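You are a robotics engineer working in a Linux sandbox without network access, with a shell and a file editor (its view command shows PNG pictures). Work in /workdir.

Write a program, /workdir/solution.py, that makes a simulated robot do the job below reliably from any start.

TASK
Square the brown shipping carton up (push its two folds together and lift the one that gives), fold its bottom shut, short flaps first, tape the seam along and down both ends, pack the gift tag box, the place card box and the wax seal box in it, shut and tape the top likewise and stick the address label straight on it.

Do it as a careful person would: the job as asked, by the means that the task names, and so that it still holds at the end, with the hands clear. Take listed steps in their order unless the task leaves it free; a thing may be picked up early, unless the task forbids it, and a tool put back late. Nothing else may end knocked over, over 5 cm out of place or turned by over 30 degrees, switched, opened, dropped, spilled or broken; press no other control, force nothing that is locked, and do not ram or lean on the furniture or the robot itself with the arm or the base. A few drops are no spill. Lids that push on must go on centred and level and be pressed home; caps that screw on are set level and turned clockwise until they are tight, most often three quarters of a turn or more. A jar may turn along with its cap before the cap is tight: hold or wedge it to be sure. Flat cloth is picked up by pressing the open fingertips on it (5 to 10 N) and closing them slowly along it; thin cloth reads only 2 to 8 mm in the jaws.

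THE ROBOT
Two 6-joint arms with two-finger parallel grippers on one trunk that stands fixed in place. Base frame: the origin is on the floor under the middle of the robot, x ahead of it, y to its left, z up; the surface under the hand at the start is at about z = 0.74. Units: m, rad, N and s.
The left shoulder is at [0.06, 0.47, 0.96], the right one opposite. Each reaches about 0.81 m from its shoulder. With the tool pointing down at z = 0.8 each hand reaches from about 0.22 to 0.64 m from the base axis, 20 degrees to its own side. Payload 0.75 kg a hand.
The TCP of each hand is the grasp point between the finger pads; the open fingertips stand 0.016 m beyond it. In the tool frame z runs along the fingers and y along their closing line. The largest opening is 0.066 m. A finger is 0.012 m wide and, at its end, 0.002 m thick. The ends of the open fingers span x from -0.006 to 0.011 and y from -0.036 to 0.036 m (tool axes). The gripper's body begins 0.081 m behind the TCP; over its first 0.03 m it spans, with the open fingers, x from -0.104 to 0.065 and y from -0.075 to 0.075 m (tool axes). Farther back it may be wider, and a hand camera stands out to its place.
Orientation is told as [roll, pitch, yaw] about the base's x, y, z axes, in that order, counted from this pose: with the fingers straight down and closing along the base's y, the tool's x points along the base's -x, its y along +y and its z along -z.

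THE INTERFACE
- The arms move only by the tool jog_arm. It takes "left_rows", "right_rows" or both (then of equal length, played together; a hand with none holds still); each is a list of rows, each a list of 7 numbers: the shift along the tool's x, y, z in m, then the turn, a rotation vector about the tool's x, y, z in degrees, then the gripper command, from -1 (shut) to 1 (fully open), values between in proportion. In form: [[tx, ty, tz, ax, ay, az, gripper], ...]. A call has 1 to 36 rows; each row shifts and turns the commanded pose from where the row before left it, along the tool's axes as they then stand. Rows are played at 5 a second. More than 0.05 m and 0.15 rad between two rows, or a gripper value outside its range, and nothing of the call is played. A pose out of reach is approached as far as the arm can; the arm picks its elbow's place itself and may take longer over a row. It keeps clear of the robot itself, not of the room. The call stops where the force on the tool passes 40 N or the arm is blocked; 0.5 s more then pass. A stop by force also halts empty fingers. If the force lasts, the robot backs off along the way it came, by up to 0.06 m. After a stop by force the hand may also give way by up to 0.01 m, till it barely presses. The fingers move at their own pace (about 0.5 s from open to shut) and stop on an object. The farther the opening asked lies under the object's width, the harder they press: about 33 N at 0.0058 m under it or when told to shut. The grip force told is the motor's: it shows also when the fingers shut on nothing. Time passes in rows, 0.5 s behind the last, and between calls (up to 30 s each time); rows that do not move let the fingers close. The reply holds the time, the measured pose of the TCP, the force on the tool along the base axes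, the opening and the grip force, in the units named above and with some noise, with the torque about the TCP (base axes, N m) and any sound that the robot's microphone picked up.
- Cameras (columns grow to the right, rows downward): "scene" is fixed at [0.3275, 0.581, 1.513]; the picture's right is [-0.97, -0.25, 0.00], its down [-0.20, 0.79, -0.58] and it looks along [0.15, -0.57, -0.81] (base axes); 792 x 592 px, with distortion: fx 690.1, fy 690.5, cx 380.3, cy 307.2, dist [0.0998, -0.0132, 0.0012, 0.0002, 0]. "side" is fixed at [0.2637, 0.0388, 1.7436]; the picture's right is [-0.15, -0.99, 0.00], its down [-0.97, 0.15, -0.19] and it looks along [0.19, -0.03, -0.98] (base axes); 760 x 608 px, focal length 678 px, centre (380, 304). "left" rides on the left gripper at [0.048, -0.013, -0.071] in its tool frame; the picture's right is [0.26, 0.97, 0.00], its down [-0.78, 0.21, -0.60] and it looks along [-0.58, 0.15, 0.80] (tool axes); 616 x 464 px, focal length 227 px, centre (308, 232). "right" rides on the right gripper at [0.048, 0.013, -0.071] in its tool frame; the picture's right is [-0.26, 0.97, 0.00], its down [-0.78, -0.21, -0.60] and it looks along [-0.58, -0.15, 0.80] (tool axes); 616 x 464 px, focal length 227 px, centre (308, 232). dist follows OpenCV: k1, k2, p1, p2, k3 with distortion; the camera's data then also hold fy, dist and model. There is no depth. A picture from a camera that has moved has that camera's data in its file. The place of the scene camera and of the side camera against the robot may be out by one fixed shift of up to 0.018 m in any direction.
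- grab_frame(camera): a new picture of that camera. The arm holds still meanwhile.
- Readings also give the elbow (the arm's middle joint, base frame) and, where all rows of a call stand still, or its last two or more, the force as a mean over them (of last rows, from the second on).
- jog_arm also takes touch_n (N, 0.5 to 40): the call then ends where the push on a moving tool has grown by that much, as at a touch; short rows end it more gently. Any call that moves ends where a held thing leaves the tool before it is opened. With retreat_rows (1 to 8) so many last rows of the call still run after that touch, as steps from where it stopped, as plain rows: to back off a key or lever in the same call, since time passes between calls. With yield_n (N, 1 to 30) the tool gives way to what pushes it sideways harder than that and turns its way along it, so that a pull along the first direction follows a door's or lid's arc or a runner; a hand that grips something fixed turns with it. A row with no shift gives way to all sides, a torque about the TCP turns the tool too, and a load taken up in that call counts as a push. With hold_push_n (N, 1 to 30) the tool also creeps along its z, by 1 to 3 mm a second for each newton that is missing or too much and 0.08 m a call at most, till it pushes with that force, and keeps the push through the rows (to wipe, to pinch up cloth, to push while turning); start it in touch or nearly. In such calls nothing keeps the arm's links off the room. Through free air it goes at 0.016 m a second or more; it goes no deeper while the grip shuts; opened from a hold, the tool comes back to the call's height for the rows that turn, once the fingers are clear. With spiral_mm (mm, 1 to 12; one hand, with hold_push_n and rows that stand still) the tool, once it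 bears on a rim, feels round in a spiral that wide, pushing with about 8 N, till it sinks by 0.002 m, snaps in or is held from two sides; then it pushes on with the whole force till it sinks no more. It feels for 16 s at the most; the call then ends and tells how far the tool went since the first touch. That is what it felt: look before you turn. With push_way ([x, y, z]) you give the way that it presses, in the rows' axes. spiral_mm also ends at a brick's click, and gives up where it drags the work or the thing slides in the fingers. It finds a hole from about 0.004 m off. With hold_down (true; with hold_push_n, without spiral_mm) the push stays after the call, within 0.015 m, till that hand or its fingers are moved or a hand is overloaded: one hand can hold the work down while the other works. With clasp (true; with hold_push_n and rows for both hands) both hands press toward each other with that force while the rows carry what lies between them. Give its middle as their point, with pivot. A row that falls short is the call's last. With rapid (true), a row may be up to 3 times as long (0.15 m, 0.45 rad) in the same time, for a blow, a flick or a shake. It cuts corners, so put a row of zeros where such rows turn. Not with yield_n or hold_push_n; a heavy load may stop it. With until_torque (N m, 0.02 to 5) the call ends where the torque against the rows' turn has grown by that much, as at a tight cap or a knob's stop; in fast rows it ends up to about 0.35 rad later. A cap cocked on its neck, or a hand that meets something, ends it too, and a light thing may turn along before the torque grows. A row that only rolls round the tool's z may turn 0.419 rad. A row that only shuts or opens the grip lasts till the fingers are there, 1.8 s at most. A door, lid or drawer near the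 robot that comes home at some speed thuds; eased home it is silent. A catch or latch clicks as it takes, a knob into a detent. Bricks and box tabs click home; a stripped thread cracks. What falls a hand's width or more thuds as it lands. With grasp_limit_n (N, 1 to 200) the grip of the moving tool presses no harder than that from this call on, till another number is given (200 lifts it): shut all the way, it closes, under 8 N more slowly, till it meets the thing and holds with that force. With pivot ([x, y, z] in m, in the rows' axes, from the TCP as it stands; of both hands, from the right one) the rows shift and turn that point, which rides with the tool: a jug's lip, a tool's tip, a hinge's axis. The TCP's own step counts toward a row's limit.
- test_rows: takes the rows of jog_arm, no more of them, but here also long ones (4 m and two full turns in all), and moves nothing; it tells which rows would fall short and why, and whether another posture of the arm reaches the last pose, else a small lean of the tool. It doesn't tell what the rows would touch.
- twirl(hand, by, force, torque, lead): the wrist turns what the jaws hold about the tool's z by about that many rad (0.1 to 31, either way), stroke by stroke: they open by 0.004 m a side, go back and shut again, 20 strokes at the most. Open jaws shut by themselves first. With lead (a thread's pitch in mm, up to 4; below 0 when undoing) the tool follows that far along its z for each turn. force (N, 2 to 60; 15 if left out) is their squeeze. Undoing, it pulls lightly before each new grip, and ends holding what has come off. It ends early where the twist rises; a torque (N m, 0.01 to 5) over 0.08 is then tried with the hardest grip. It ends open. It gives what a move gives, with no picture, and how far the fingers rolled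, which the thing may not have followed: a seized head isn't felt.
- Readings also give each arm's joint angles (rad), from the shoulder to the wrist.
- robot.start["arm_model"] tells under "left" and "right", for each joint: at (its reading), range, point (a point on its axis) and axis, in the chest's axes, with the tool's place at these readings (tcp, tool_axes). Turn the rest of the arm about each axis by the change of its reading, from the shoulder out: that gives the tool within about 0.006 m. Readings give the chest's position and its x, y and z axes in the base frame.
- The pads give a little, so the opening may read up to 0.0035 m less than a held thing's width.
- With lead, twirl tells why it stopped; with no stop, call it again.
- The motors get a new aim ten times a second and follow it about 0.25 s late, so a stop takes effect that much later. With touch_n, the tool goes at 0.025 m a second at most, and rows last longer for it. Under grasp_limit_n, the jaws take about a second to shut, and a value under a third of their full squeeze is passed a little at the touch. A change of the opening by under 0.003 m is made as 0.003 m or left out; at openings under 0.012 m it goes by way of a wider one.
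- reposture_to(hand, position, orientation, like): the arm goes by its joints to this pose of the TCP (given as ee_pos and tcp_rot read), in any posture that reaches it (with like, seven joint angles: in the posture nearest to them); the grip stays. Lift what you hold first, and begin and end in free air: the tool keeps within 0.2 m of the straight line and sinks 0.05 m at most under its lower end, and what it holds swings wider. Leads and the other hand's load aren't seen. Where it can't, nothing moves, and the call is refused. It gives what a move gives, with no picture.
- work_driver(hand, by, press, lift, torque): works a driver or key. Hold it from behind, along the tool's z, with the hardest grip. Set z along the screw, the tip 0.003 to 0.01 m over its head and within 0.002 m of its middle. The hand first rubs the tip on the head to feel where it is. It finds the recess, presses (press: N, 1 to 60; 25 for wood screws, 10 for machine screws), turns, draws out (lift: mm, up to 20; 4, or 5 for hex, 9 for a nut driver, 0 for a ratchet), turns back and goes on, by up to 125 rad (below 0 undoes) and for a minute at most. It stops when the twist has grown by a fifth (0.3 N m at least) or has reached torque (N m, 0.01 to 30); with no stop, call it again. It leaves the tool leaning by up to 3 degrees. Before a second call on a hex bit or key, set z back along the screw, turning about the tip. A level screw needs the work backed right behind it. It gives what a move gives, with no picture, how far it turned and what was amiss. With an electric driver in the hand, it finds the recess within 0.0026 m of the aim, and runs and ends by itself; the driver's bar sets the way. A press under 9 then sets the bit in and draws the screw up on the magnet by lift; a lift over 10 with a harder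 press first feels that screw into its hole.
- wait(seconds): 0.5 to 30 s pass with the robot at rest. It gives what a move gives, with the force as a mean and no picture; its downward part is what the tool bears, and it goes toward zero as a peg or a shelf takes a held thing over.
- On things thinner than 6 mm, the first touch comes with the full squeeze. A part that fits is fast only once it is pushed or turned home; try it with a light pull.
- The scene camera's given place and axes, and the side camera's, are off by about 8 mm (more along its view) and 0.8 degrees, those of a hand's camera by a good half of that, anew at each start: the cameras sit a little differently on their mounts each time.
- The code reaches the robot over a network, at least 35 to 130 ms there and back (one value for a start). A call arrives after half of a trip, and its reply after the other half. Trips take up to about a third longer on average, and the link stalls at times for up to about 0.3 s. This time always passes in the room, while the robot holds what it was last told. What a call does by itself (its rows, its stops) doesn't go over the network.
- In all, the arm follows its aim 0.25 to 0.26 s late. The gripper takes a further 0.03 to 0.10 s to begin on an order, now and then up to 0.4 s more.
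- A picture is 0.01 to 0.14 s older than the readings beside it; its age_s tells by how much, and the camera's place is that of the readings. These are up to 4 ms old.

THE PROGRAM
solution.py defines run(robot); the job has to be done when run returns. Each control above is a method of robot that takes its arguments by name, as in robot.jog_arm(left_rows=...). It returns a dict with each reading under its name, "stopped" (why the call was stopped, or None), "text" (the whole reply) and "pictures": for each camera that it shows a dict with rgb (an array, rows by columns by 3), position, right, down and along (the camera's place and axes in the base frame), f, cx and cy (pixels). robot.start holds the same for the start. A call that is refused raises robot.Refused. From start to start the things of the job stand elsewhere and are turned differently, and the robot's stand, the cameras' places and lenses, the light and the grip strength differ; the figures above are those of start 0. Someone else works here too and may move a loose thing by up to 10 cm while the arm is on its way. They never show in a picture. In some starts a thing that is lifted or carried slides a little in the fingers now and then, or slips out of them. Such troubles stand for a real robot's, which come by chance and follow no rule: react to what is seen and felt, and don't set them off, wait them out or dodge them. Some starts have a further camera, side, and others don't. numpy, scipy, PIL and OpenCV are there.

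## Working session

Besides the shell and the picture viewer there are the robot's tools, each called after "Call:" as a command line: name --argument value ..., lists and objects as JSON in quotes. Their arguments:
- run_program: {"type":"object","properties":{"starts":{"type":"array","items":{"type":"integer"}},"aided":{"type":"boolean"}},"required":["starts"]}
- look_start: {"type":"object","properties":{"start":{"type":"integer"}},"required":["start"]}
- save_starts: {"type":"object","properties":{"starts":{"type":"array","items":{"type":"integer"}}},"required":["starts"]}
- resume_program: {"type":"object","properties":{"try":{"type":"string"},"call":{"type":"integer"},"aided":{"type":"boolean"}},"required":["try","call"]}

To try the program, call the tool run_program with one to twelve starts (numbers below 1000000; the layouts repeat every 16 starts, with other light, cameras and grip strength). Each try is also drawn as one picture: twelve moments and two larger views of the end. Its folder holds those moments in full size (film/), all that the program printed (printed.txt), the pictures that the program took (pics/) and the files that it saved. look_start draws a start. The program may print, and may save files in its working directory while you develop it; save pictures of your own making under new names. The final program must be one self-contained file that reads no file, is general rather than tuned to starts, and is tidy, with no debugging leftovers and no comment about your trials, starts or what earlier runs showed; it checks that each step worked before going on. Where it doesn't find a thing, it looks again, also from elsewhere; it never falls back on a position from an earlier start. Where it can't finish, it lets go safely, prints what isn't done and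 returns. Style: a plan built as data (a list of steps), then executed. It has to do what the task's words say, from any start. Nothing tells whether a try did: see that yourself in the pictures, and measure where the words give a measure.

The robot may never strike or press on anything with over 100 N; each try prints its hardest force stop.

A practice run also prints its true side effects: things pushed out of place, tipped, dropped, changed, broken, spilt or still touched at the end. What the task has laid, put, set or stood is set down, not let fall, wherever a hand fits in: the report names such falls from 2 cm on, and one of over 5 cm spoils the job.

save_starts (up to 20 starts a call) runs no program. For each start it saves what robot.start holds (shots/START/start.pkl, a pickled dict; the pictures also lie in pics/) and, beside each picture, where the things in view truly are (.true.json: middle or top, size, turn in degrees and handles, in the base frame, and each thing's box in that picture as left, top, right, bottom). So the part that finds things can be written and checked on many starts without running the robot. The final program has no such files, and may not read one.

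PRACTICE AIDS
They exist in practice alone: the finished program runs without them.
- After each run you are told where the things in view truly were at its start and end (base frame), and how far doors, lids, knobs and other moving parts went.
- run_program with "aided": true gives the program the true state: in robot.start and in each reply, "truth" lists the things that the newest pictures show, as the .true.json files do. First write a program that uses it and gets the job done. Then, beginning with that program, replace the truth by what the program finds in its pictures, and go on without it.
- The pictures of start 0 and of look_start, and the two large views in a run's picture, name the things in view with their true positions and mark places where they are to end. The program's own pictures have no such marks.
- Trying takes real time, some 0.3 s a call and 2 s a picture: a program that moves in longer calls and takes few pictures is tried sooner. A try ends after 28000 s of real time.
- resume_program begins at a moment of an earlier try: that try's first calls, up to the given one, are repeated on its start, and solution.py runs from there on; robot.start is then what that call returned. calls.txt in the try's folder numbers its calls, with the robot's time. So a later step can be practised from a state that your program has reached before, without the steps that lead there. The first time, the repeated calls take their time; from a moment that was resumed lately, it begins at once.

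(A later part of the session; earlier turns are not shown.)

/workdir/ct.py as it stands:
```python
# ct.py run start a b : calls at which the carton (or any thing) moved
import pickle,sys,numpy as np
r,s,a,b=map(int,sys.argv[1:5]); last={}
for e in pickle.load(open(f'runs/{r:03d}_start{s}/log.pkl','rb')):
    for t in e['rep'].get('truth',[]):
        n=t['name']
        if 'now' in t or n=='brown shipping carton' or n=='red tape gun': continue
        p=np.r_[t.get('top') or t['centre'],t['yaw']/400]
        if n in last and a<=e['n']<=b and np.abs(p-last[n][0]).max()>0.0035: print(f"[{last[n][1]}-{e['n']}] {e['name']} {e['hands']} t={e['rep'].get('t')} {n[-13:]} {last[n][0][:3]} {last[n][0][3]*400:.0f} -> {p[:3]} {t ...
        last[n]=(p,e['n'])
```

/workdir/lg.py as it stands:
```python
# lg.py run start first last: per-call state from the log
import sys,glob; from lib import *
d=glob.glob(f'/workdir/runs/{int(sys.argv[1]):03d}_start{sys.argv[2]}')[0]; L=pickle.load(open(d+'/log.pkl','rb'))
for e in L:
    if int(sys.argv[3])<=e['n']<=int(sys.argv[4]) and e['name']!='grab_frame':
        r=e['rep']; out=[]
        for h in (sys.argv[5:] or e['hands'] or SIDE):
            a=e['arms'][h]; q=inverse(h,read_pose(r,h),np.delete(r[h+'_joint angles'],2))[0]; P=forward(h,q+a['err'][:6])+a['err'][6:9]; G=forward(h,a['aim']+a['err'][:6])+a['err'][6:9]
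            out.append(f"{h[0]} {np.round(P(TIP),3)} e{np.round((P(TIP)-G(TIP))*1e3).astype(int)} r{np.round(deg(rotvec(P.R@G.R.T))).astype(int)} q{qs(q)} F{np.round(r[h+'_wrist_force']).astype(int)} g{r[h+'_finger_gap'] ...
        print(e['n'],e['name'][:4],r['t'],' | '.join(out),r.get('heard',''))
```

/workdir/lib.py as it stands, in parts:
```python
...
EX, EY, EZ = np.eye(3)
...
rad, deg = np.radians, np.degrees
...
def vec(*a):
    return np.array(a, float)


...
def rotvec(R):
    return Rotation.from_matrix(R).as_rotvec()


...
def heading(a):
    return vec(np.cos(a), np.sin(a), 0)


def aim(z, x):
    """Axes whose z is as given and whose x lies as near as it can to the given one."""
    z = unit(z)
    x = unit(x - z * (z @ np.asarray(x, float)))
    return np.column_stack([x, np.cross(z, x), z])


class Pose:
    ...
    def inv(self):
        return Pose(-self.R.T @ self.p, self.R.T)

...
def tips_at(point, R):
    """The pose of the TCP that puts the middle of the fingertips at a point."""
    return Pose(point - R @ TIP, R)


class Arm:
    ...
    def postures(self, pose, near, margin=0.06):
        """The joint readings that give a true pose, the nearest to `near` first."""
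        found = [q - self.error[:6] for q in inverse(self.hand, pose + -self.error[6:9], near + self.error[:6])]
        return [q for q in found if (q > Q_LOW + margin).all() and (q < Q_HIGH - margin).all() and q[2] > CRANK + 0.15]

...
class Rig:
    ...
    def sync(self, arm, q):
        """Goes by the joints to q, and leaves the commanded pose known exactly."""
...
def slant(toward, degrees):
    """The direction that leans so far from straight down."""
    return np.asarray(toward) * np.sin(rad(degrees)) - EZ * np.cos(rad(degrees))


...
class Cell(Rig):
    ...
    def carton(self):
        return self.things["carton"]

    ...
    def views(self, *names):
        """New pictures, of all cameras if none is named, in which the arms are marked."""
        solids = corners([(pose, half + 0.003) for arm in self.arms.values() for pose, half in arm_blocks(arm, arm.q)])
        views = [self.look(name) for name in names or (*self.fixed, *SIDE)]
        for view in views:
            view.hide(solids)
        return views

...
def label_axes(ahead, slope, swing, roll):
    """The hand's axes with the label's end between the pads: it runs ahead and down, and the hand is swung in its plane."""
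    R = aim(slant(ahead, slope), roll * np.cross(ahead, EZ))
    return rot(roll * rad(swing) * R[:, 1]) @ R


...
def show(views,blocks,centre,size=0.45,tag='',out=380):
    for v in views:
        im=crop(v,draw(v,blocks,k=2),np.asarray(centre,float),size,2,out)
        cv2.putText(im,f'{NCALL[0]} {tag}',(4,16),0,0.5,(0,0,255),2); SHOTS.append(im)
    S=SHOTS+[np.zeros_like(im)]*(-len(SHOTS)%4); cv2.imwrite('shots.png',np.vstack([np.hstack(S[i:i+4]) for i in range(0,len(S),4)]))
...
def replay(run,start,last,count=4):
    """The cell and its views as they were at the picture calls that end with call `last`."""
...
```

View /workdir/shots.png

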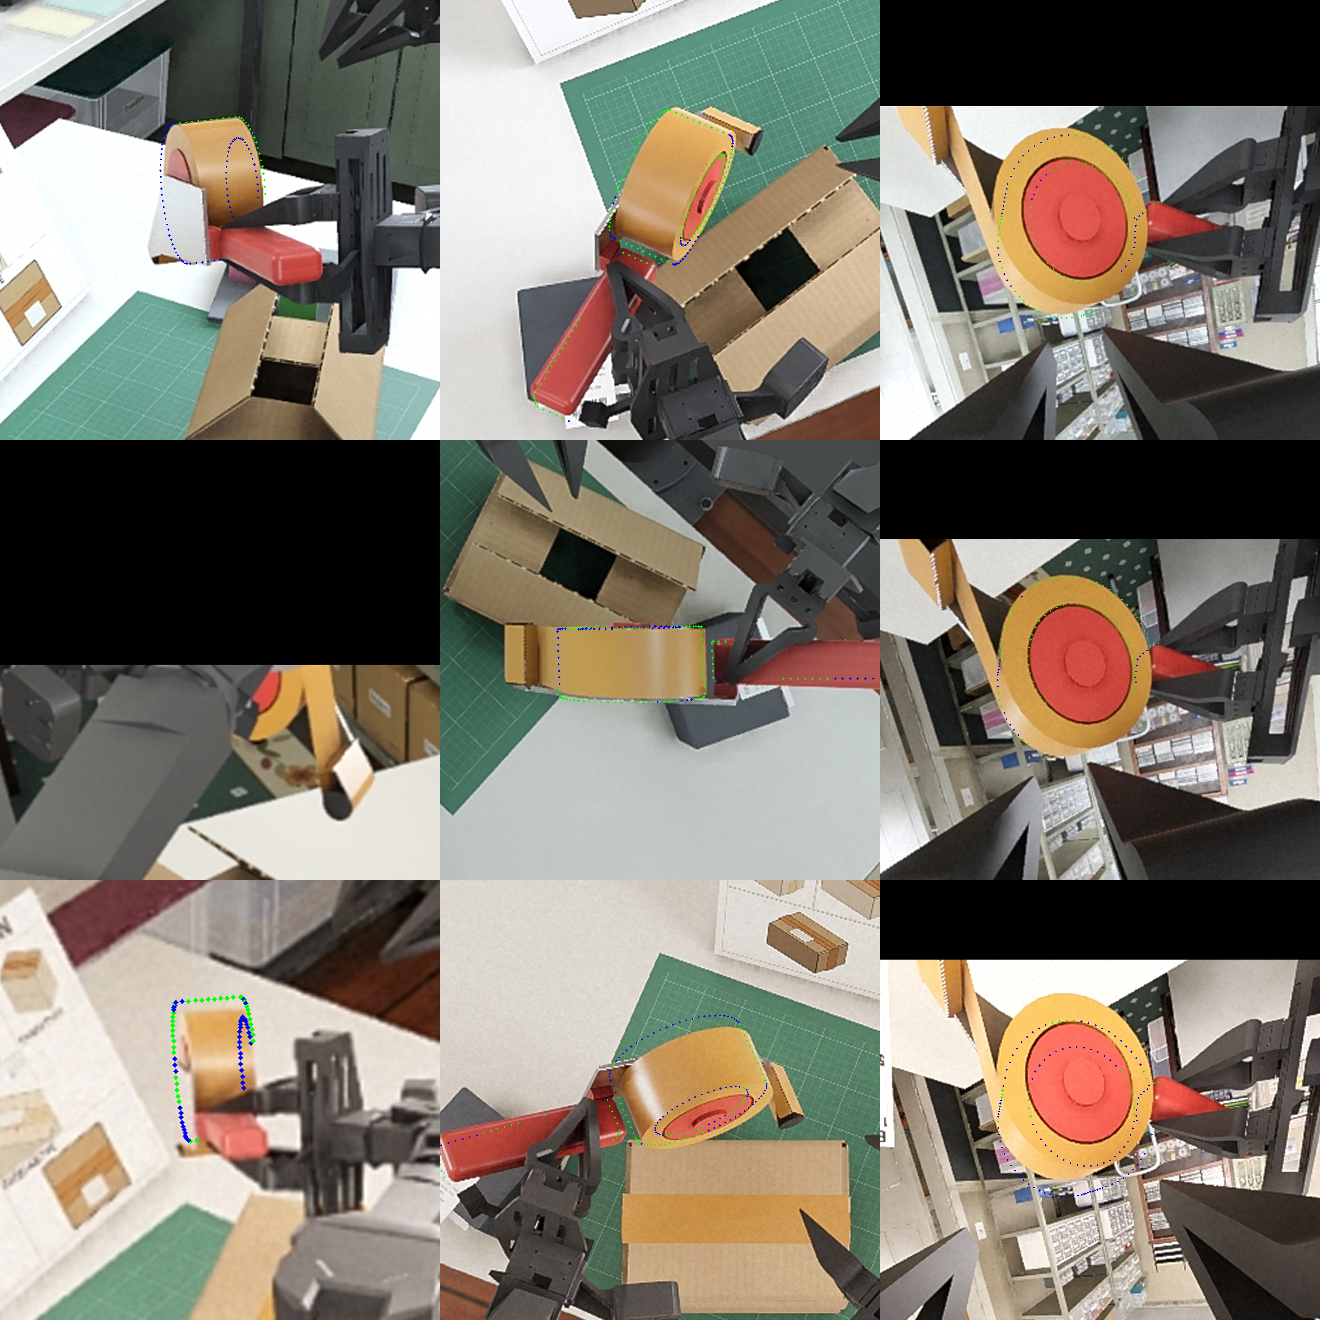

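```bash
cd /workdir && cat gn.py | head -30; grep -n "heard\|askew\|spot" runs/082_start38/out.txt | awk -F'[][]' '$2>=170 && $2<=226' | cut -d: -f2- | sed "s/  *>> \['heard: / /" | cut -c1-150; python3 gn.py 82 38 186 209
```

```text
# gn.py run start a b: true roller place against the true carton
import sys,glob; from lib import *
run,st,a,b=map(int,sys.argv[1:5])
d=glob.glob(f'/workdir/runs/{run:03d}_start{st}')[0]; L=pickle.load(open(d+'/log.pkl','rb')); C=None
for e in L:
    T={short(t['name']):t for t in e['rep'].get('truth',[])}
    C=T.get('C',C); g=T.get('red_tape_gun')
    if a<=e['n']<=b and g and e['name']=='jog_arm' and 'left' in e['hands']:
        c=restore(None,(run,e['n'],st)) if 0 else None
        S=e['state']; hold=unplain(S['arms']['left']['hold']); K=unplain(S['rig']['things'])['carton']; r=e['rep']; A=e['arms']['left']
        q=inverse('left',read_pose(r,'left'),np.delete(r['left_joint angles'],2))[0]; P=(forward('left',q+A['err'][:6])+A['err'][6:9])@hold.inv()
        R=rot(rad(C['yaw'])*EZ); u,w=R[:,0],R[:,1]; off=vec(*C['centre'])*(1,1,0); mid=min((off+k*0.077*w for k in (1,-1)),key=lambda m:norm(m[:2]-K.x[:2]))+K.top[2]*EZ
        an=lambda v: deg(np.arctan2(v[2],-v@u)); h=vec(*g['handles'][0])-g['centre']; dl=an(h)-an(P.R@vec(-0.0934,-0.0173,0))
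        roller=vec(*g['centre'])+P.R@rot(-rad(dl)*EZ)@vec(0.1375,-0.0505,0)
        print(e['n'],'lean',round(an(-P.R[:,0])),'+',round(dl,1),'roller read',np.round(K.level.R.T@(P(ROLLER)-K.top)*1e3).astype(int),'true',np.round(R.T@(roller-mid)*1e3).astype(int),'axis',np.round(deg(R.T@P.R[:,2]))[::2],'C',C['centre'][:2],C['yaw'],r.get('heard',''))
[173]   gun_legs askew 0.6
[181]   spot upturned [0.3859 0.0529] [-73.3  90.3  42.4  87.9  43.2  87.9] s=0.83 d=[-0. -0.]
[186]   gun_legs askew 0.6
[190] rip, rip']
[191] rip']
[193] rip, rip, rip']
[203] rip']
[205] snap']
[226]   spot upturned [0.3808 0.0649] [-72.9  90.   89.9  90.   90.4  89.9] s=0.77 d=[-5. 13.]
187 lean 51 + 0.5 roller read [134  -5  56] true [130  -4  58] axis [-1.  0.] C [0.309, 0.029] -74.0 
188 lean 51 + 0.1 roller read [135  -1  57] true [132  -1  59] axis [-1.  1.] C [0.309, 0.029] -74.0 
189 lean 71 + 0.3 roller read [128   0 -44] true [127   1 -40] axis [-5. -1.] C [0.309, 0.029] -74.0 
190 lean 69 + -0.8 roller read [85  2 13] true [87  1 16] axis [ 0. -0.] C [0.309, 0.029] -74.0 rip, rip
191 lean 74 + -0.5 roller read [52  1 12] true [54  0 16] axis [-0. -0.] C [0.309, 0.029] -74.0 rip
193 lean 43 + -1.0 roller read [-101    2   12] true [-102    2   15] axis [ 2. -1.] C [0.309, 0.029] -74.0 rip, rip, rip
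194 lean 40 + -0.7 roller read [-102    0   12] true [-104    0   15] axis [ 2. -0.] C [0.309, 0.029] -74.0 
202 lean 26 + 0.1 roller read [-129    0   -5] true [-129    3   -6] axis [2. 0.] C [0.306, 0.032] -74.0 
203 lean 27 + 6.8 roller read [-113   -9  -35] true [-123   -6  -52] axis [3. 2.] C [0.306, 0.034] -73.0 rip
204 lean 35 + 8.3 roller read [-113   -9  -30] true [-125   -5  -47] axis [ 0. -0.] C [0.305, 0.037] -73.0 
205 lean 41 + 7.8 roller read [-114   -7  -33] true [-125   -4  -47] axis [-0. -0.] C [0.305, 0.038] -73.0 snap
206 lean 48 + 8.0 roller read [-139   -1  -34] true [-150    2  -45] axis [0. 1.] C [0.304, 0.04] -73.0 
207 lean 41 + 8.0 roller read [-128   -1  112] true [-137    1   98] axis [ 1. -2.] C [0.304, 0.04] -73.0 
209 lean 23 + 8.4 roller read [ 19 109 112] true [ 20 100  89] axis [27. -0.] C [0.304, 0.04] -73.0 
```

```bash
cd /workdir && cat > /tmp/a.py <<'E'
import sys; sys.path.insert(0,'/workdir')
from lib import *
for s,n in ((38,226),(44,226),(47,251),(33,250)):
    c=replay(82,s,n); V=c.views('scene','left'); show(V,[],c.carton.top-0.03*EZ-0.03*c.carton.u,0.34,tag=f's{s}',out=380)
E
python3 /tmp/a.py
```

```text
(no output)
```

View /workdir/shots.png

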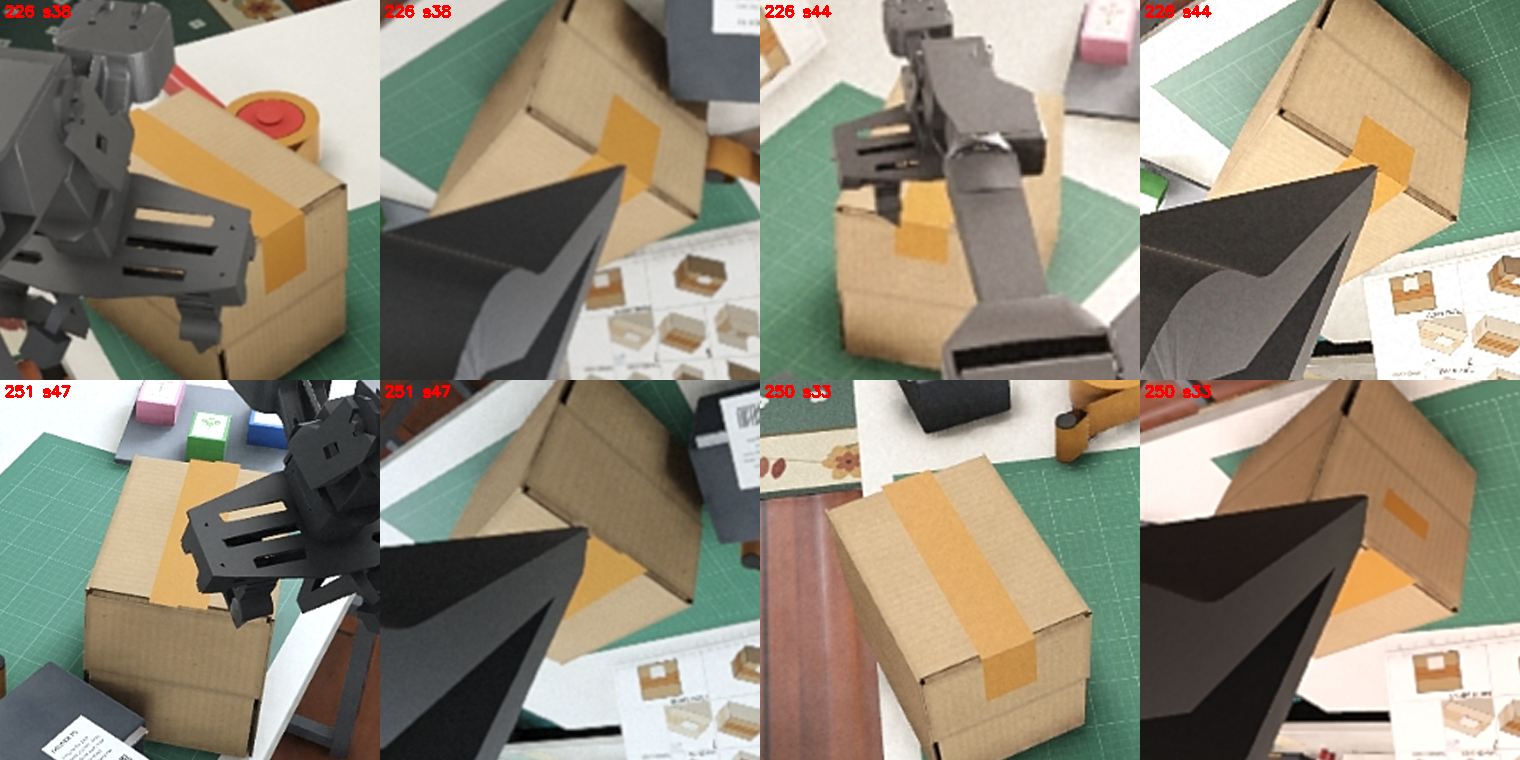

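```bash
cd /workdir && for a in "47 213 233" "33 213 233" "47 291 311" "52 212 231"; do echo "# $a"; python3 gn.py 82 $a | cut -c1-140; done; python3 lg.py 82 47 224 230 | cut -c1-220;  python3 lg.py 82 33 223 229 | cut -c1-220
```

```text
# 47 213 233
213 lean 74 + -2.6 roller read [52 -1 12] true [59 -2 16] axis [1. 0.] C [0.319, 0.035] -75.0 rip
215 lean 44 + -2.3 roller read [-104    4    9] true [-101    2   14] axis [ 2. -1.] C [0.319, 0.035] -75.0 rip, rip, rip
216 lean 41 + -2.1 roller read [-103    1    9] true [-100   -1   14] axis [ 2. -1.] C [0.319, 0.035] -75.0 
224 lean 26 + -2.7 roller read [-126    2   -1] true [-122    4    7] axis [ 3. -0.] C [0.316, 0.036] -75.0 
225 lean 20 + -5.7 roller read [-91  -6  -2] true [-76  -4  15] axis [6. 4.] C [0.315, 0.044] -75.0 rip
226 lean 28 + -5.2 roller read [-94  -5   0] true [-76  -6  14] axis [3. 1.] C [0.315, 0.046] -75.0 rip
227 lean 34 + -6.5 roller read [-90  -4  -3] true [-73  -4  14] axis [4. 2.] C [0.315, 0.043] -76.0 
228 lean 39 + -6.9 roller read [-89  -5  -2] true [-69  -4  15] axis [4. 2.] C [0.315, 0.043] -76.0 
229 lean 43 + -6.7 roller read [-87  -5  -2] true [-68  -5  14] axis [4. 2.] C [0.315, 0.041] -76.0 
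230 lean 47 + -7.3 roller read [-84  -5  -1] true [-63  -5  14] axis [2. 1.] C [0.315, 0.041] -76.0 
231 lean 43 + -8.8 roller read [-120    2   -6] true [-98   2  15] axis [4. 2.] C [0.315, 0.041] -76.0 rip
232 lean 42 + -0.0 roller read [-128    0  113] true [-126   -1  114] axis [ 4. -2.] C [0.315, 0.041] -76.0 snap
# 33 213 233
213 lean 70 + 0.3 roller read [127   1 -42] true [128   0 -45] axis [-15.  -4.] C [0.4, 0.026] -73.0 
214 lean 70 + -2.7 roller read [70  4 16] true [81  2 15] axis [-5. -2.] C [0.4, 0.026] -73.0 rip, rip, rip, rip
215 lean 72 + -3.2 roller read [55  3 17] true [67  1 16] axis [-5. -2.] C [0.4, 0.026] -73.0 rip
217 lean 54 + -2.3 roller read [-99   3  15] true [-89   3  15] axis [ 2. -1.] C [0.4, 0.026] -73.0 rip, rip, rip, rip
218 lean 39 + -2.2 roller read [-100    0   13] true [-90   0  15] axis [ 3. -1.] C [0.4, 0.026] -73.0 
226 lean 27 + 0.1 roller read [-130   -3  -11] true [-125   -2  -14] axis [3. 0.] C [0.398, 0.027] -73.0 rip
227 lean 28 + 10.2 roller read [-111  -12  -40] true [-122  -13  -69] axis [4. 2.] C [0.396, 0.031] -72.0 snap, rip
228 lean 36 + 10.1 roller read [-114  -12  -37] true [-124  -12  -63] axis [0. 0.] C [0.396, 0.035] -72.0 
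229 lean 41 + 10.9 roller read [-114   -7  -37] true [-128   -9  -61] axis [-1.  0.] C [0.398, 0.037] -72.0 snap
230 lean 49 + 8.2 roller read [-141   -4  -40] true [-146   -3  -58] axis [-2.  3.] C [0.398, 0.039] -72.0 
231 lean 42 + 7.7 roller read [-129   -1  107] true [-130    0   87] axis [ 1. -2.] C [0.398, 0.039] -72.0 
233 lean 23 + 8.7 roller read [  4  11 110] true [11  3 84] axis [26. -0.] C [0.398, 0.039] -72.0 
# 47 291 311
291 lean 52 + -1.2 roller read [136   1  53] true [135   0  56] axis [-1.  1.] C [0.316, 0.041] -76.0 
292 lean 71 + -1.3 roller read [128  -2 -42] true [128  -3 -39] axis [-2. -0.] C [0.316, 0.041] -76.0 
293 lean 74 + -2.2 roller read [50  0 13] true [53 -1 16] axis [0. 0.] C [0.316, 0.041] -76.0 rip, rip
295 lean 43 + -2.5 roller read [-102    1    9] true [-100   -2   15] axis [ 2. -1.] C [0.317, 0.042] -76.0 rip, rip, rip
296 lean 41 + -1.9 roller read [-103   -3    9] true [-102   -4   14] axis [ 2. -1.] C [0.317, 0.042] -76.0 
304 lean 26 + -1.7 roller read [-128   -3   -8] true [-128   -3   -4] axis [5. 1.] C [0.313, 0.043] -77.0 
305 lean 28 + 3.3 roller read [-116   -8  -40] true [-127  -10  -48] axis [7. 2.] C [0.313, 0.042] -77.0 rip, rip
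306 lean 35 + 3.6 roller read [-117   -8  -34] true [-125   -9  -41] axis [ 3. -1.] C [0.312, 0.046] -77.0 
307 lean 41 + 3.6 roller read [-117   -7  -38] true [-125   -8  -45] axis [ 2. -0.] C [0.312, 0.047] -77.0 
308 lean 46 + 3.4 roller read [-118   -5  -37] true [-125   -8  -41] axis [ 2. -0.] C [0.313, 0.048] -77.0 snap
309 lean 48 + 1.5 roller read [-139   -4  -35] true [-139    0  -36] axis [1. 2.] C [0.311, 0.049] -76.0 
310 lean 42 + 1.7 roller read [-130   -1  109] true [-129    1  107] axis [ 3. -2.] C [0.311, 0.049] -76.0 
# 52 212 231
212 lean 69 + -0.5 roller read [85  0 14] true [84 -1 16] axis [1. 0.] C [0.31, 0.04] -69.0 rip, rip
213 lean 74 + -0.9 roller read [52  1 13] true [53  0 16] axis [1. 0.] C [0.309, 0.04] -69.0 rip
215 lean 41 + -0.6 roller read [-101    1   12] true [-103   -2   14] axis [ 1. -0.] C [0.312, 0.041] -69.0 rip, rip, rip
223 lean 26 + -0.2 roller read [-127    1   -2] true [-130    0   -1] axis [ 1. -0.] C [0.31, 0.041] -69.0 
224 lean 28 + 3.9 roller read [-115   -2  -35] true [-123    0  -44] axis [1. 0.] C [0.31, 0.042] -68.0 rip, rip
225 lean 35 + 4.0 roller read [-115   -2  -29] true [-124   -3  -36] axis [ 1. -1.] C [0.31, 0.043] -69.0 
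226 lean 41 + 4.5 roller read [-116   -1  -33] true [-125    0  -40] axis [-0. -1.] C [0.309, 0.045] -68.0 
227 lean 46 + 3.9 roller read [-117    0  -33] true [-124   -2  -38] axis [ 1. -1.] C [0.31, 0.046] -69.0 snap
228 lean 48 + 4.1 roller read [-140    1  -32] true [-143    1  -36] axis [-0.  1.] C [0.309, 0.05] -68.0 
229 lean 41 + 3.9 roller read [-130    1  113] true [-131   -2  108] axis [ 0. -1.] C [0.309, 0.05] -68.0 
231 lean 21 + 3.8 roller read [ 52  86 115] true [ 56  78 105] axis [22. -1.] C [0.309, 0.05] -68.0 
224 jog_ 330.2 l [0.312 0.327 1.016] e[ 2 -2  1] r[1 0 0] q[  47  -41  162 -116   29   20] F[-1  0  1] g21.6 
225 jog_ 332.9 l [0.311 0.301 0.999] e[  1 -14  13] r[-6  0  0] q[  56  -31  161 -117   41   34] F[-2  7  2] g22.1 | r [ 0.402 -0.038  0.874] e[-5 10  1] r[1 0 1] q[  33   39   85 -118  -59 -113] F[-2 -5  2] g66.0 rip
226 jog_ 334.3 l [0.318 0.291 1.022] e[-1 -9 15] r[-7  0  0] q[  55  -34  155 -104   35   10] F[-2  0 -4] g22.1 rip
227 jog_ 335.5 l [0.326 0.277 1.033] e[  1 -10  13] r[-7  0  2] q[ 55 -32 148 -90  34  -8] F[-3  5  2] g22.3 
228 jog_ 336.6 l [0.33  0.265 1.045] e[  0 -10  15] r[-7  0  2] q[ 57 -29 142 -78  37 -22] F[-2  6  2] g22.3 
229 jog_ 337.6 l [0.334 0.253 1.054] e[ -1 -10  15] r[-8  0  2] q[ 58 -27 137 -71  40 -32] F[-3  6  3] g22.5 
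230 jog_ 338.6 l [0.338 0.24  1.062] e[  0 -10  17] r[-8  0  3] q[ 59 -24 133 -66  42 -41] F[-2  5  3] g22.5 
223 jog_ 359.8 r [ 0.518 -0.054  0.874] e[-2  2  0] r[0 0 0] q[  24   51   60 -122  -72 -105] F[3 0 3] g65.7 
224 jog_ 360.6 r [ 0.52  -0.054  0.873] e[0 1 0] r[0 0 0] q[  24   51   59 -122  -73 -105] F[-15  -6   2] g65.7 
225 jog_ 361.7 r [ 0.514 -0.038  0.874] e[-1  3  0] r[0 0 0] q[  26   52   58 -122  -72 -103] F[-12  -6   2] g65.7 rip
226 jog_ 365.5 l [0.407 0.332 1.008] e[-1  0 -7] r[ 1  1 -1] q[  36  -23  153 -139   26   38] F[1 0 2] g21.8 rip
227 jog_ 368.2 l [0.402 0.31  0.981] e[-5 -8 -6] r[ 1  1 -2] q[  44  -16  152 -131   35   38] F[-5 10 -3] g24.7 | r [ 0.512 -0.033  0.874] e[-4  8  0] r[0 0 0] q[  27   52   58 -121  -71 -103] F[-1 -5  2] g65.7 snap, rip
228 jog_ 369.6 l [0.413 0.298 1.003] e[-5 -6 -5] r[ 0  1 -1] q[  43  -18  146 -118   26   14] F[  0   1 -10] g24.7 
229 jog_ 370.9 l [0.424 0.287 1.016] e[-3 -4 -5] r[0 1 0] q[  43  -17  140 -100   24   -8] F[-7 10 -4] g24.7 snap
```

```bash
cd /workdir && for s in 52 44 40; do sed -n '/--- 16/,$p;/^\[60[0-9]\] TROUBLE the tape/,$p' runs/082_start$s/out.txt | uniq | tail -7 | cut -c1-330 | head -5; done; python3 lg.py 82 52 518 526 left| cut -c1-200;  python3 lg.py 82 44 570 577 left| cut -c1-200; python3 lg.py 82 40 602 625 left | cut -c1-200; grep -B3 "not where" runs/082_start{40,52,41}/out.txt | cut -d: -f2- | cut -c1-170 | grep -v "^--"
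```

```text
[535]   spot label feeder [0.3619 0.4404 0.7397] -94.8 s=0.63 d=[-0.  0.]
[537]   >> ["left hand out of reach, approached as far as the arm can: row 1 (row 1: the arm would meet the robot's body; short by 0.03 m and 0.017 rad)"]
[537] TROUBLE a move was cut short: out of reach @play:534<glide:546<move:560<begin:1145
[543]   spot upright [0.4359 0.0813] [-68.3  90.2  90.   90.   89.4  90. ] s=0.76 d=[-0. -0.]
[548]   spot label feeder [0.3619 0.4404 0.7397] -94.8 s=0.63 d=[0. 0.]
[587]   spot label feeder [0.3546 0.3843 0.74  ] -108.0 s=0.74 d=[0. 0.]
[589]   >> ["left hand out of reach, approached as far as the arm can: row 1 (row 1: the arm would meet the robot's body; short by 0.016 m and 0.0 rad)"]
[589] TROUBLE a move was cut short: out of reach @play:534<glide:546<move:560<begin:1145
[595]   spot upright [0.4312 0.1007] [-66.9  89.9  90.   89.9  89.6  89.9] s=0.82 d=[-0.  0.]
[600]   spot label feeder [0.3545 0.3841 0.7398] -108.1 s=0.69 d=[-0. -0.]
[601] TROUBLE the tape does not run along the seam and down both ends @tape_seam:2041
[606]   spot upright [0.4381 0.0239] [-77.9  86.7  61.6  88.   49.   88. ] s=0.66 d=[-0.  0.]
[606]   best_site [0.445 0.01 ] -80 gain 9.5
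[613]   spot upright [0.4379 0.0247] [-77.9  87.   82.6  88.   64.2  88. ] s=0.71 d=[-0.  1.]
[625] STOP stopped in row 6 (left hand): the force on the tool passed its limit at 41 N (the readings are from after the 
518 jog_ 759.7 l [0.298 0.445 1.053] e[-1 -1  3] r[0 0 0] q[ 13 -41 126  -4  72   8] F[ 6 -2  5] g42.7 
523 jog_ 765.1 l [0.26  0.448 0.877] e[-1 -1  1] r[ 0  0 -1] q[-30 -29 161  45  54  18] F[2 1 4] g28.7 
524 jog_ 765.8 l [0.26  0.448 0.877] e[-3  0 60] r[ 0  0 -1] q[-30 -29 161  45  54  18] F[0 1 4] g28.7 
525 jog_ 770.3 l [0.266 0.259 1.047] e[ 4 -1 -3] r[1 0 0] q[ 52 -27 118  -5  67   7] F[-2  4 -4] g28.7 
526 repo 771.0 l [0.265 0.258 1.047] e[ 3 -2 -3] r[1 0 0] q[ 52 -27 118  -4  67   7] F[ 1  0 -1] g28.7 
570 jog_ 822.8 l [0.289 0.403 1.049] e[-2  0 -1] r[ 0  0 -1] q[ 20 -41 127  -1  70   3] F[ 6 -1  4] g42.7 
575 jog_ 827.3 l [0.257 0.415 0.874] e[-1 -1 -3] r[0 1 0] q[-22 -24 159  47  54  13] F[1 1 4] g28.7 
576 jog_ 828.0 l [0.257 0.415 0.857] e[-3  0 40] r[0 1 0] q[-22 -20 161  51  50   7] F[2 1 4] g28.7 
577 jog_ 832.3 l [0.253 0.279 1.054] e[-2  3  4] r[ 0 -1  0] q[ 49 -33 122  -2  67   4] F[ 0  0 -6] g28.7 
602 jog_ 890.6 l [0.28  0.212 1.053] e[ 3 -2  3] r[-1  0  0] q[ 56 -19 111  -5  61   3] F[-4  5 -3] g42.9 
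607 jog_ 901.8 l [0.28  0.211 1.055] e[ 3 -3  5] r[-1  0 -1] q[ 56 -19 111  -5  61   3] F[-1  3 -1] g42.9 
608 jog_ 902.6 l [0.28  0.211 1.055] e[ 3 -3  5] r[-1  0 -1] q[ 56 -19 111  -5  61   3] F[-1  3 -2] g42.9 
609 jog_ 903.4 l [0.28  0.211 1.055] e[ 3 -3  5] r[-1  0 -1] q[ 56 -19 111  -5  61   3] F[-2  3  0] g42.9 
614 jog_ 905.5 l [0.28  0.211 1.055] e[ 3 -4  5] r[-1  0 -1] q[ 56 -19 111  -5  61   3] F[-1  2 -1] g42.9 
615 jog_ 906.9 l [0.28  0.211 1.055] e[ 3 -4  5] r[-1  0 -1] q[ 56 -19 111  -5  61   3] F[-2  2  1] g42.9 
616 jog_ 909.3 l [0.281 0.21  1.055] e[ 4 -4  5] r[-1  0 -1] q[ 56 -19 111  -5  61   3] F[-2  2  0] g42.9 
617 jog_ 911.3 l [0.425 0.174 0.939] e[ 3 -1  3] r[ 0  0 -1] q[ 45   2 122 -19   9 -23] F[-1 -2  3] g29.0 
618 repo 912.4 l [0.436 0.135 0.982] e[ 14 -41  46] r[-13 -10  -5] q[ 45   2 123 -23  -9 -20] F[-2  0  1] g29.0 
619 jog_ 914.1 l [0.441 0.145 0.906] e[3 0 1] r[ 0 -1  0] q[ 35  19 131 -34 -50 -41] F[ 0 -1  4] g29.0 
620 jog_ 915.0 l [0.441 0.146 0.879] e[3 1 3] r[ 0 -1  0] q[ 35  24 131 -32 -55 -44] F[-2  1  4] g29.0 
621 jog_ 915.8 l [0.439 0.145 0.874] e[ 1  0 -1] r[0 0 0] q[ 35  25 132 -31 -55 -44] F[ 2 -1  5] g29.0 
622 jog_ 917.0 l [0.462 0.107 0.864] e[ 1 -1  0] r[0 0 0] q[ 38  30 122 -29 -52 -43] F[-5  5  4] g29.0 
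623 jog_ 918.4 l [0.463 0.106 0.863] e[ 2 -1  0] r[0 0 1] q[ 39  31 122 -28 -51 -44] F[-3  3  3] g0.0 
624 jog_ 919.6 l [0.46  0.11  0.861] e[3 4 2] r[-2  3  1] q[ 39  32 124 -24 -56 -50] F[-6 10 22] g0.0 
625 jog_ 921.4 l [0.46 0.11 0.87] e[ 9  5 27] r[-8 18  1] q[ 40  32 124 -20 -60 -56] F[ 0  0 -1] g0.0 
runs/082_start40/out.txt-[342]   seen_inside True
runs/082_start40/out.txt---- 12 pack the wax seal box [call 343 t=497.1]
runs/082_start40/out.txt-[350]   spot wax seal box [ 0.3643 -0.5203  0.7671] 68.0 s=0.85 d=[ 18. -67.]
[351] TROUBLE the wax seal box is not where it was @approach:1158<take:1658<pack:1729
runs/082_start52/out.txt-[342]   seen_inside True
runs/082_start52/out.txt---- 12 pack the wax seal box [call 343 t=497.8]
runs/082_start52/out.txt-[350]   spot wax seal box [ 0.3853 -0.3219  0.7661] -38.4 s=0.63 d=[-2.  1.]
[351] TROUBLE the wax seal box is not where it was @approach:1158<take:1658<pack:1729
runs/082_start41/out.txt---- 7 tape the bottom [call 180 t=257.7]
runs/082_start41/out.txt-[180]   best_site [0.382 0.03 ] -79 gain 0.0
runs/082_start41/out.txt-[187]   spot tape gun [0.5545 0.2689 0.7693] -76.2 s=0.61 d=[17.  2.]
[188] TROUBLE the tape gun is not where it was @approach:1158<take:1658<tape_seam:2033
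```

```bash
cd /workdir && python3 ct.py 82 41 30 190 | grep -i "gun\|feeder" | cut -c1-170; cat > e83.py <<'E'
def main(cell):
    a=cell.left; cell.sync(a,a.postures(tips_at(vec(0.3,0.36,0.97),aim(slant(EX,25),-EX)),vec(0,0,0,0,1.3,0))[0])
    rng=np.random.default_rng(0); out=[]
    for k in range(400):
        p=vec(rng.uniform(0.22,0.32),rng.uniform(0.3,0.55),rng.uniform(0.8,0.86)); opt=(rng.uniform(25,60),rng.uniform(-70,70),rng.choice((1,-1)))
        T=tips_at(p,label_axes(heading(rad(rng.uniform(-25,25))),*opt)); qs_=a.postures(T,a.aim)
        if not qs_: continue
        s=a.command.inv()@T
        try: r=cell.robot._r.test_rows(left_rows=[[*map(float,s.p),*map(float,deg(rotvec(s.R))),1.0]]); t=r['text']
        except Exception as e: t='EXC '+str(e)
        out.append((p,opt,T.p,T.R,t))
    pickle.dump(out,open('probe.pkl','wb'))
E
./mk e83.py
```

```text
(no output)
```

Call:
run_program --starts '[4]' --aided true

```text
start 4: the program ran to its end; ended at 20 s after 349 calls; force stops 0; side effects: none; picture: runs/083_start4/film.png
truly, at the start (base frame, m): gift tag box middle [0.369, -0.226, 0.764], turned -39.0 degrees; brown shipping carton inside top [0.372, 0.148, 0.818], turned -94.0 degrees; place card box middle [0.475, -0.326, 0.763], turned -39.0 degrees; wax seal box middle [0.371, -0.338, 0.766], turned -39.0 degrees; address label middle [0.302, 0.427, 0.815], turned -94.0 degrees; brown shipping carton right bottom flap middle [0.32, -0.029, 0.744], turned to -0.0 degrees (shut 90.0, open 0.0); brown shipping carton back bottom flap middle [0.318, 0.001, 0.751], turned to 0.0 degrees (shut 90.0, open 0.0); brown shipping carton right wall middle [0.4, -0.035, 0.744], turned to 2.0 degrees (shut 90.0, open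 0.0); brown shipping carton back wall middle [0.402, -0.004, 0.751], turned to 178.0 degrees (shut 90.0, open 0.0); brown shipping carton left bottom flap middle [0.334, 0.181, 0.748], turned to 0.0 degrees (shut 90.0, open 0.0); brown shipping carton left wall middle [0.414, 0.175, 0.748], turned to 2.0 degrees (shut 90.0, open 0.0); brown shipping carton front bottom flap middle [0.328, 0.151, 0.742], turned to 0.0 degrees (shut 90.0, open 0.0); brown shipping carton right top flap middle [0.48, -0.04, 0.744], turned to -0.0 degrees (shut 90.0, open 0.0); brown shipping carton back top flap middle [0.486, -0.01, 0.751], turned to 0.0 degrees (shut 90.0, open 0.0); brown shipping carton left top flap middle [0.494, 0.17, 0.748], turned to 0.0 degrees (shut 90.0, open 0.0); brown shipping carton front top flap middle [0.496, 0.14, 0.742], turned to 0.0 degrees (shut 90.0, open 0.0)
truly, at the end (base frame, m): gift tag box middle [0.369, -0.226, 0.764], turned -39.0 degrees; brown shipping carton inside top [0.372, 0.148, 0.818], turned -94.0 degrees; place card box middle [0.475, -0.326, 0.763], turned -39.0 degrees; wax seal box middle [0.371, -0.338, 0.766], turned -39.0 degrees; address label middle [0.302, 0.427, 0.815], turned -94.0 degrees; label feeder middle [0.347, 0.424, 0.777], turned -94.0 degrees; brown shipping carton right bottom flap middle [0.32, -0.029, 0.744], turned to -0.0 degrees (shut 90.0, open 0.0); brown shipping carton back bottom flap middle [0.318, 0.001, 0.751], turned to 0.0 degrees (shut 90.0, open 0.0); brown shipping carton right wall middle [0.4, -0.035, 0.744], turned to 2.0 degrees (shut 90.0, open 0.0); brown shipping carton back wall middle [0.402, -0.004, 0.751], turned to 178.0 degrees (shut 90.0, open 0.0); brown shipping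 carton left bottom flap middle [0.334, 0.181, 0.748], turned to 0.0 degrees (shut 90.0, open 0.0); brown shipping carton right top flap middle [0.48, -0.04, 0.744], turned to -0.0 degrees (shut 90.0, open 0.0); brown shipping carton back top flap middle [0.486, -0.01, 0.751], turned to 0.0 degrees (shut 90.0, open 0.0); brown shipping carton front bottom flap middle [0.328, 0.151, 0.742], turned to 0.0 degrees (shut 90.0, open 0.0); brown shipping carton left wall middle [0.414, 0.175, 0.748], turned to 2.0 degrees (shut 90.0, open 0.0); red tape gun middle [0.517, 0.451, 0.769], turned -86.0 degrees
truly, parts that move: brown shipping carton right bottom flap turns from 90 (shut) to 0 (open) degrees: -0 at the start, -0 to -0 on the way, -0 at the end; brown shipping carton back bottom flap turns from 90 (shut) to 0 (open) degrees: 0 at the start, 0 to 0 on the way, 0 at the end; brown shipping carton right wall turns from 90 (shut) to 0 (open) degrees: 2 at the start, 2 to 2 on the way, 2 at the end; brown shipping carton back wall turns from 90 (shut) to 0 (open) degrees: 178 at the start, 178 to 178 on the way, 178 at the end; brown shipping carton left bottom flap turns from 90 (shut) to 0 (open) degrees: 0 at the start, 0 to 0 on the way, 0 at the end; brown shipping carton left wall turns from 90 (shut) to 0 (open) degrees: 2 at the start, 2 to 2 on the way, 2 at the end; brown shipping carton front bottom flap turns from 90 (shut) to 0 (open) degrees: 0 at the start, 0 to 0 on the way, 0 at the end; brown shipping carton right top flap turns from 90 (shut) to 0 (open) degrees: -0 at the start, -0 to -0 on the way, -0 at the end
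```

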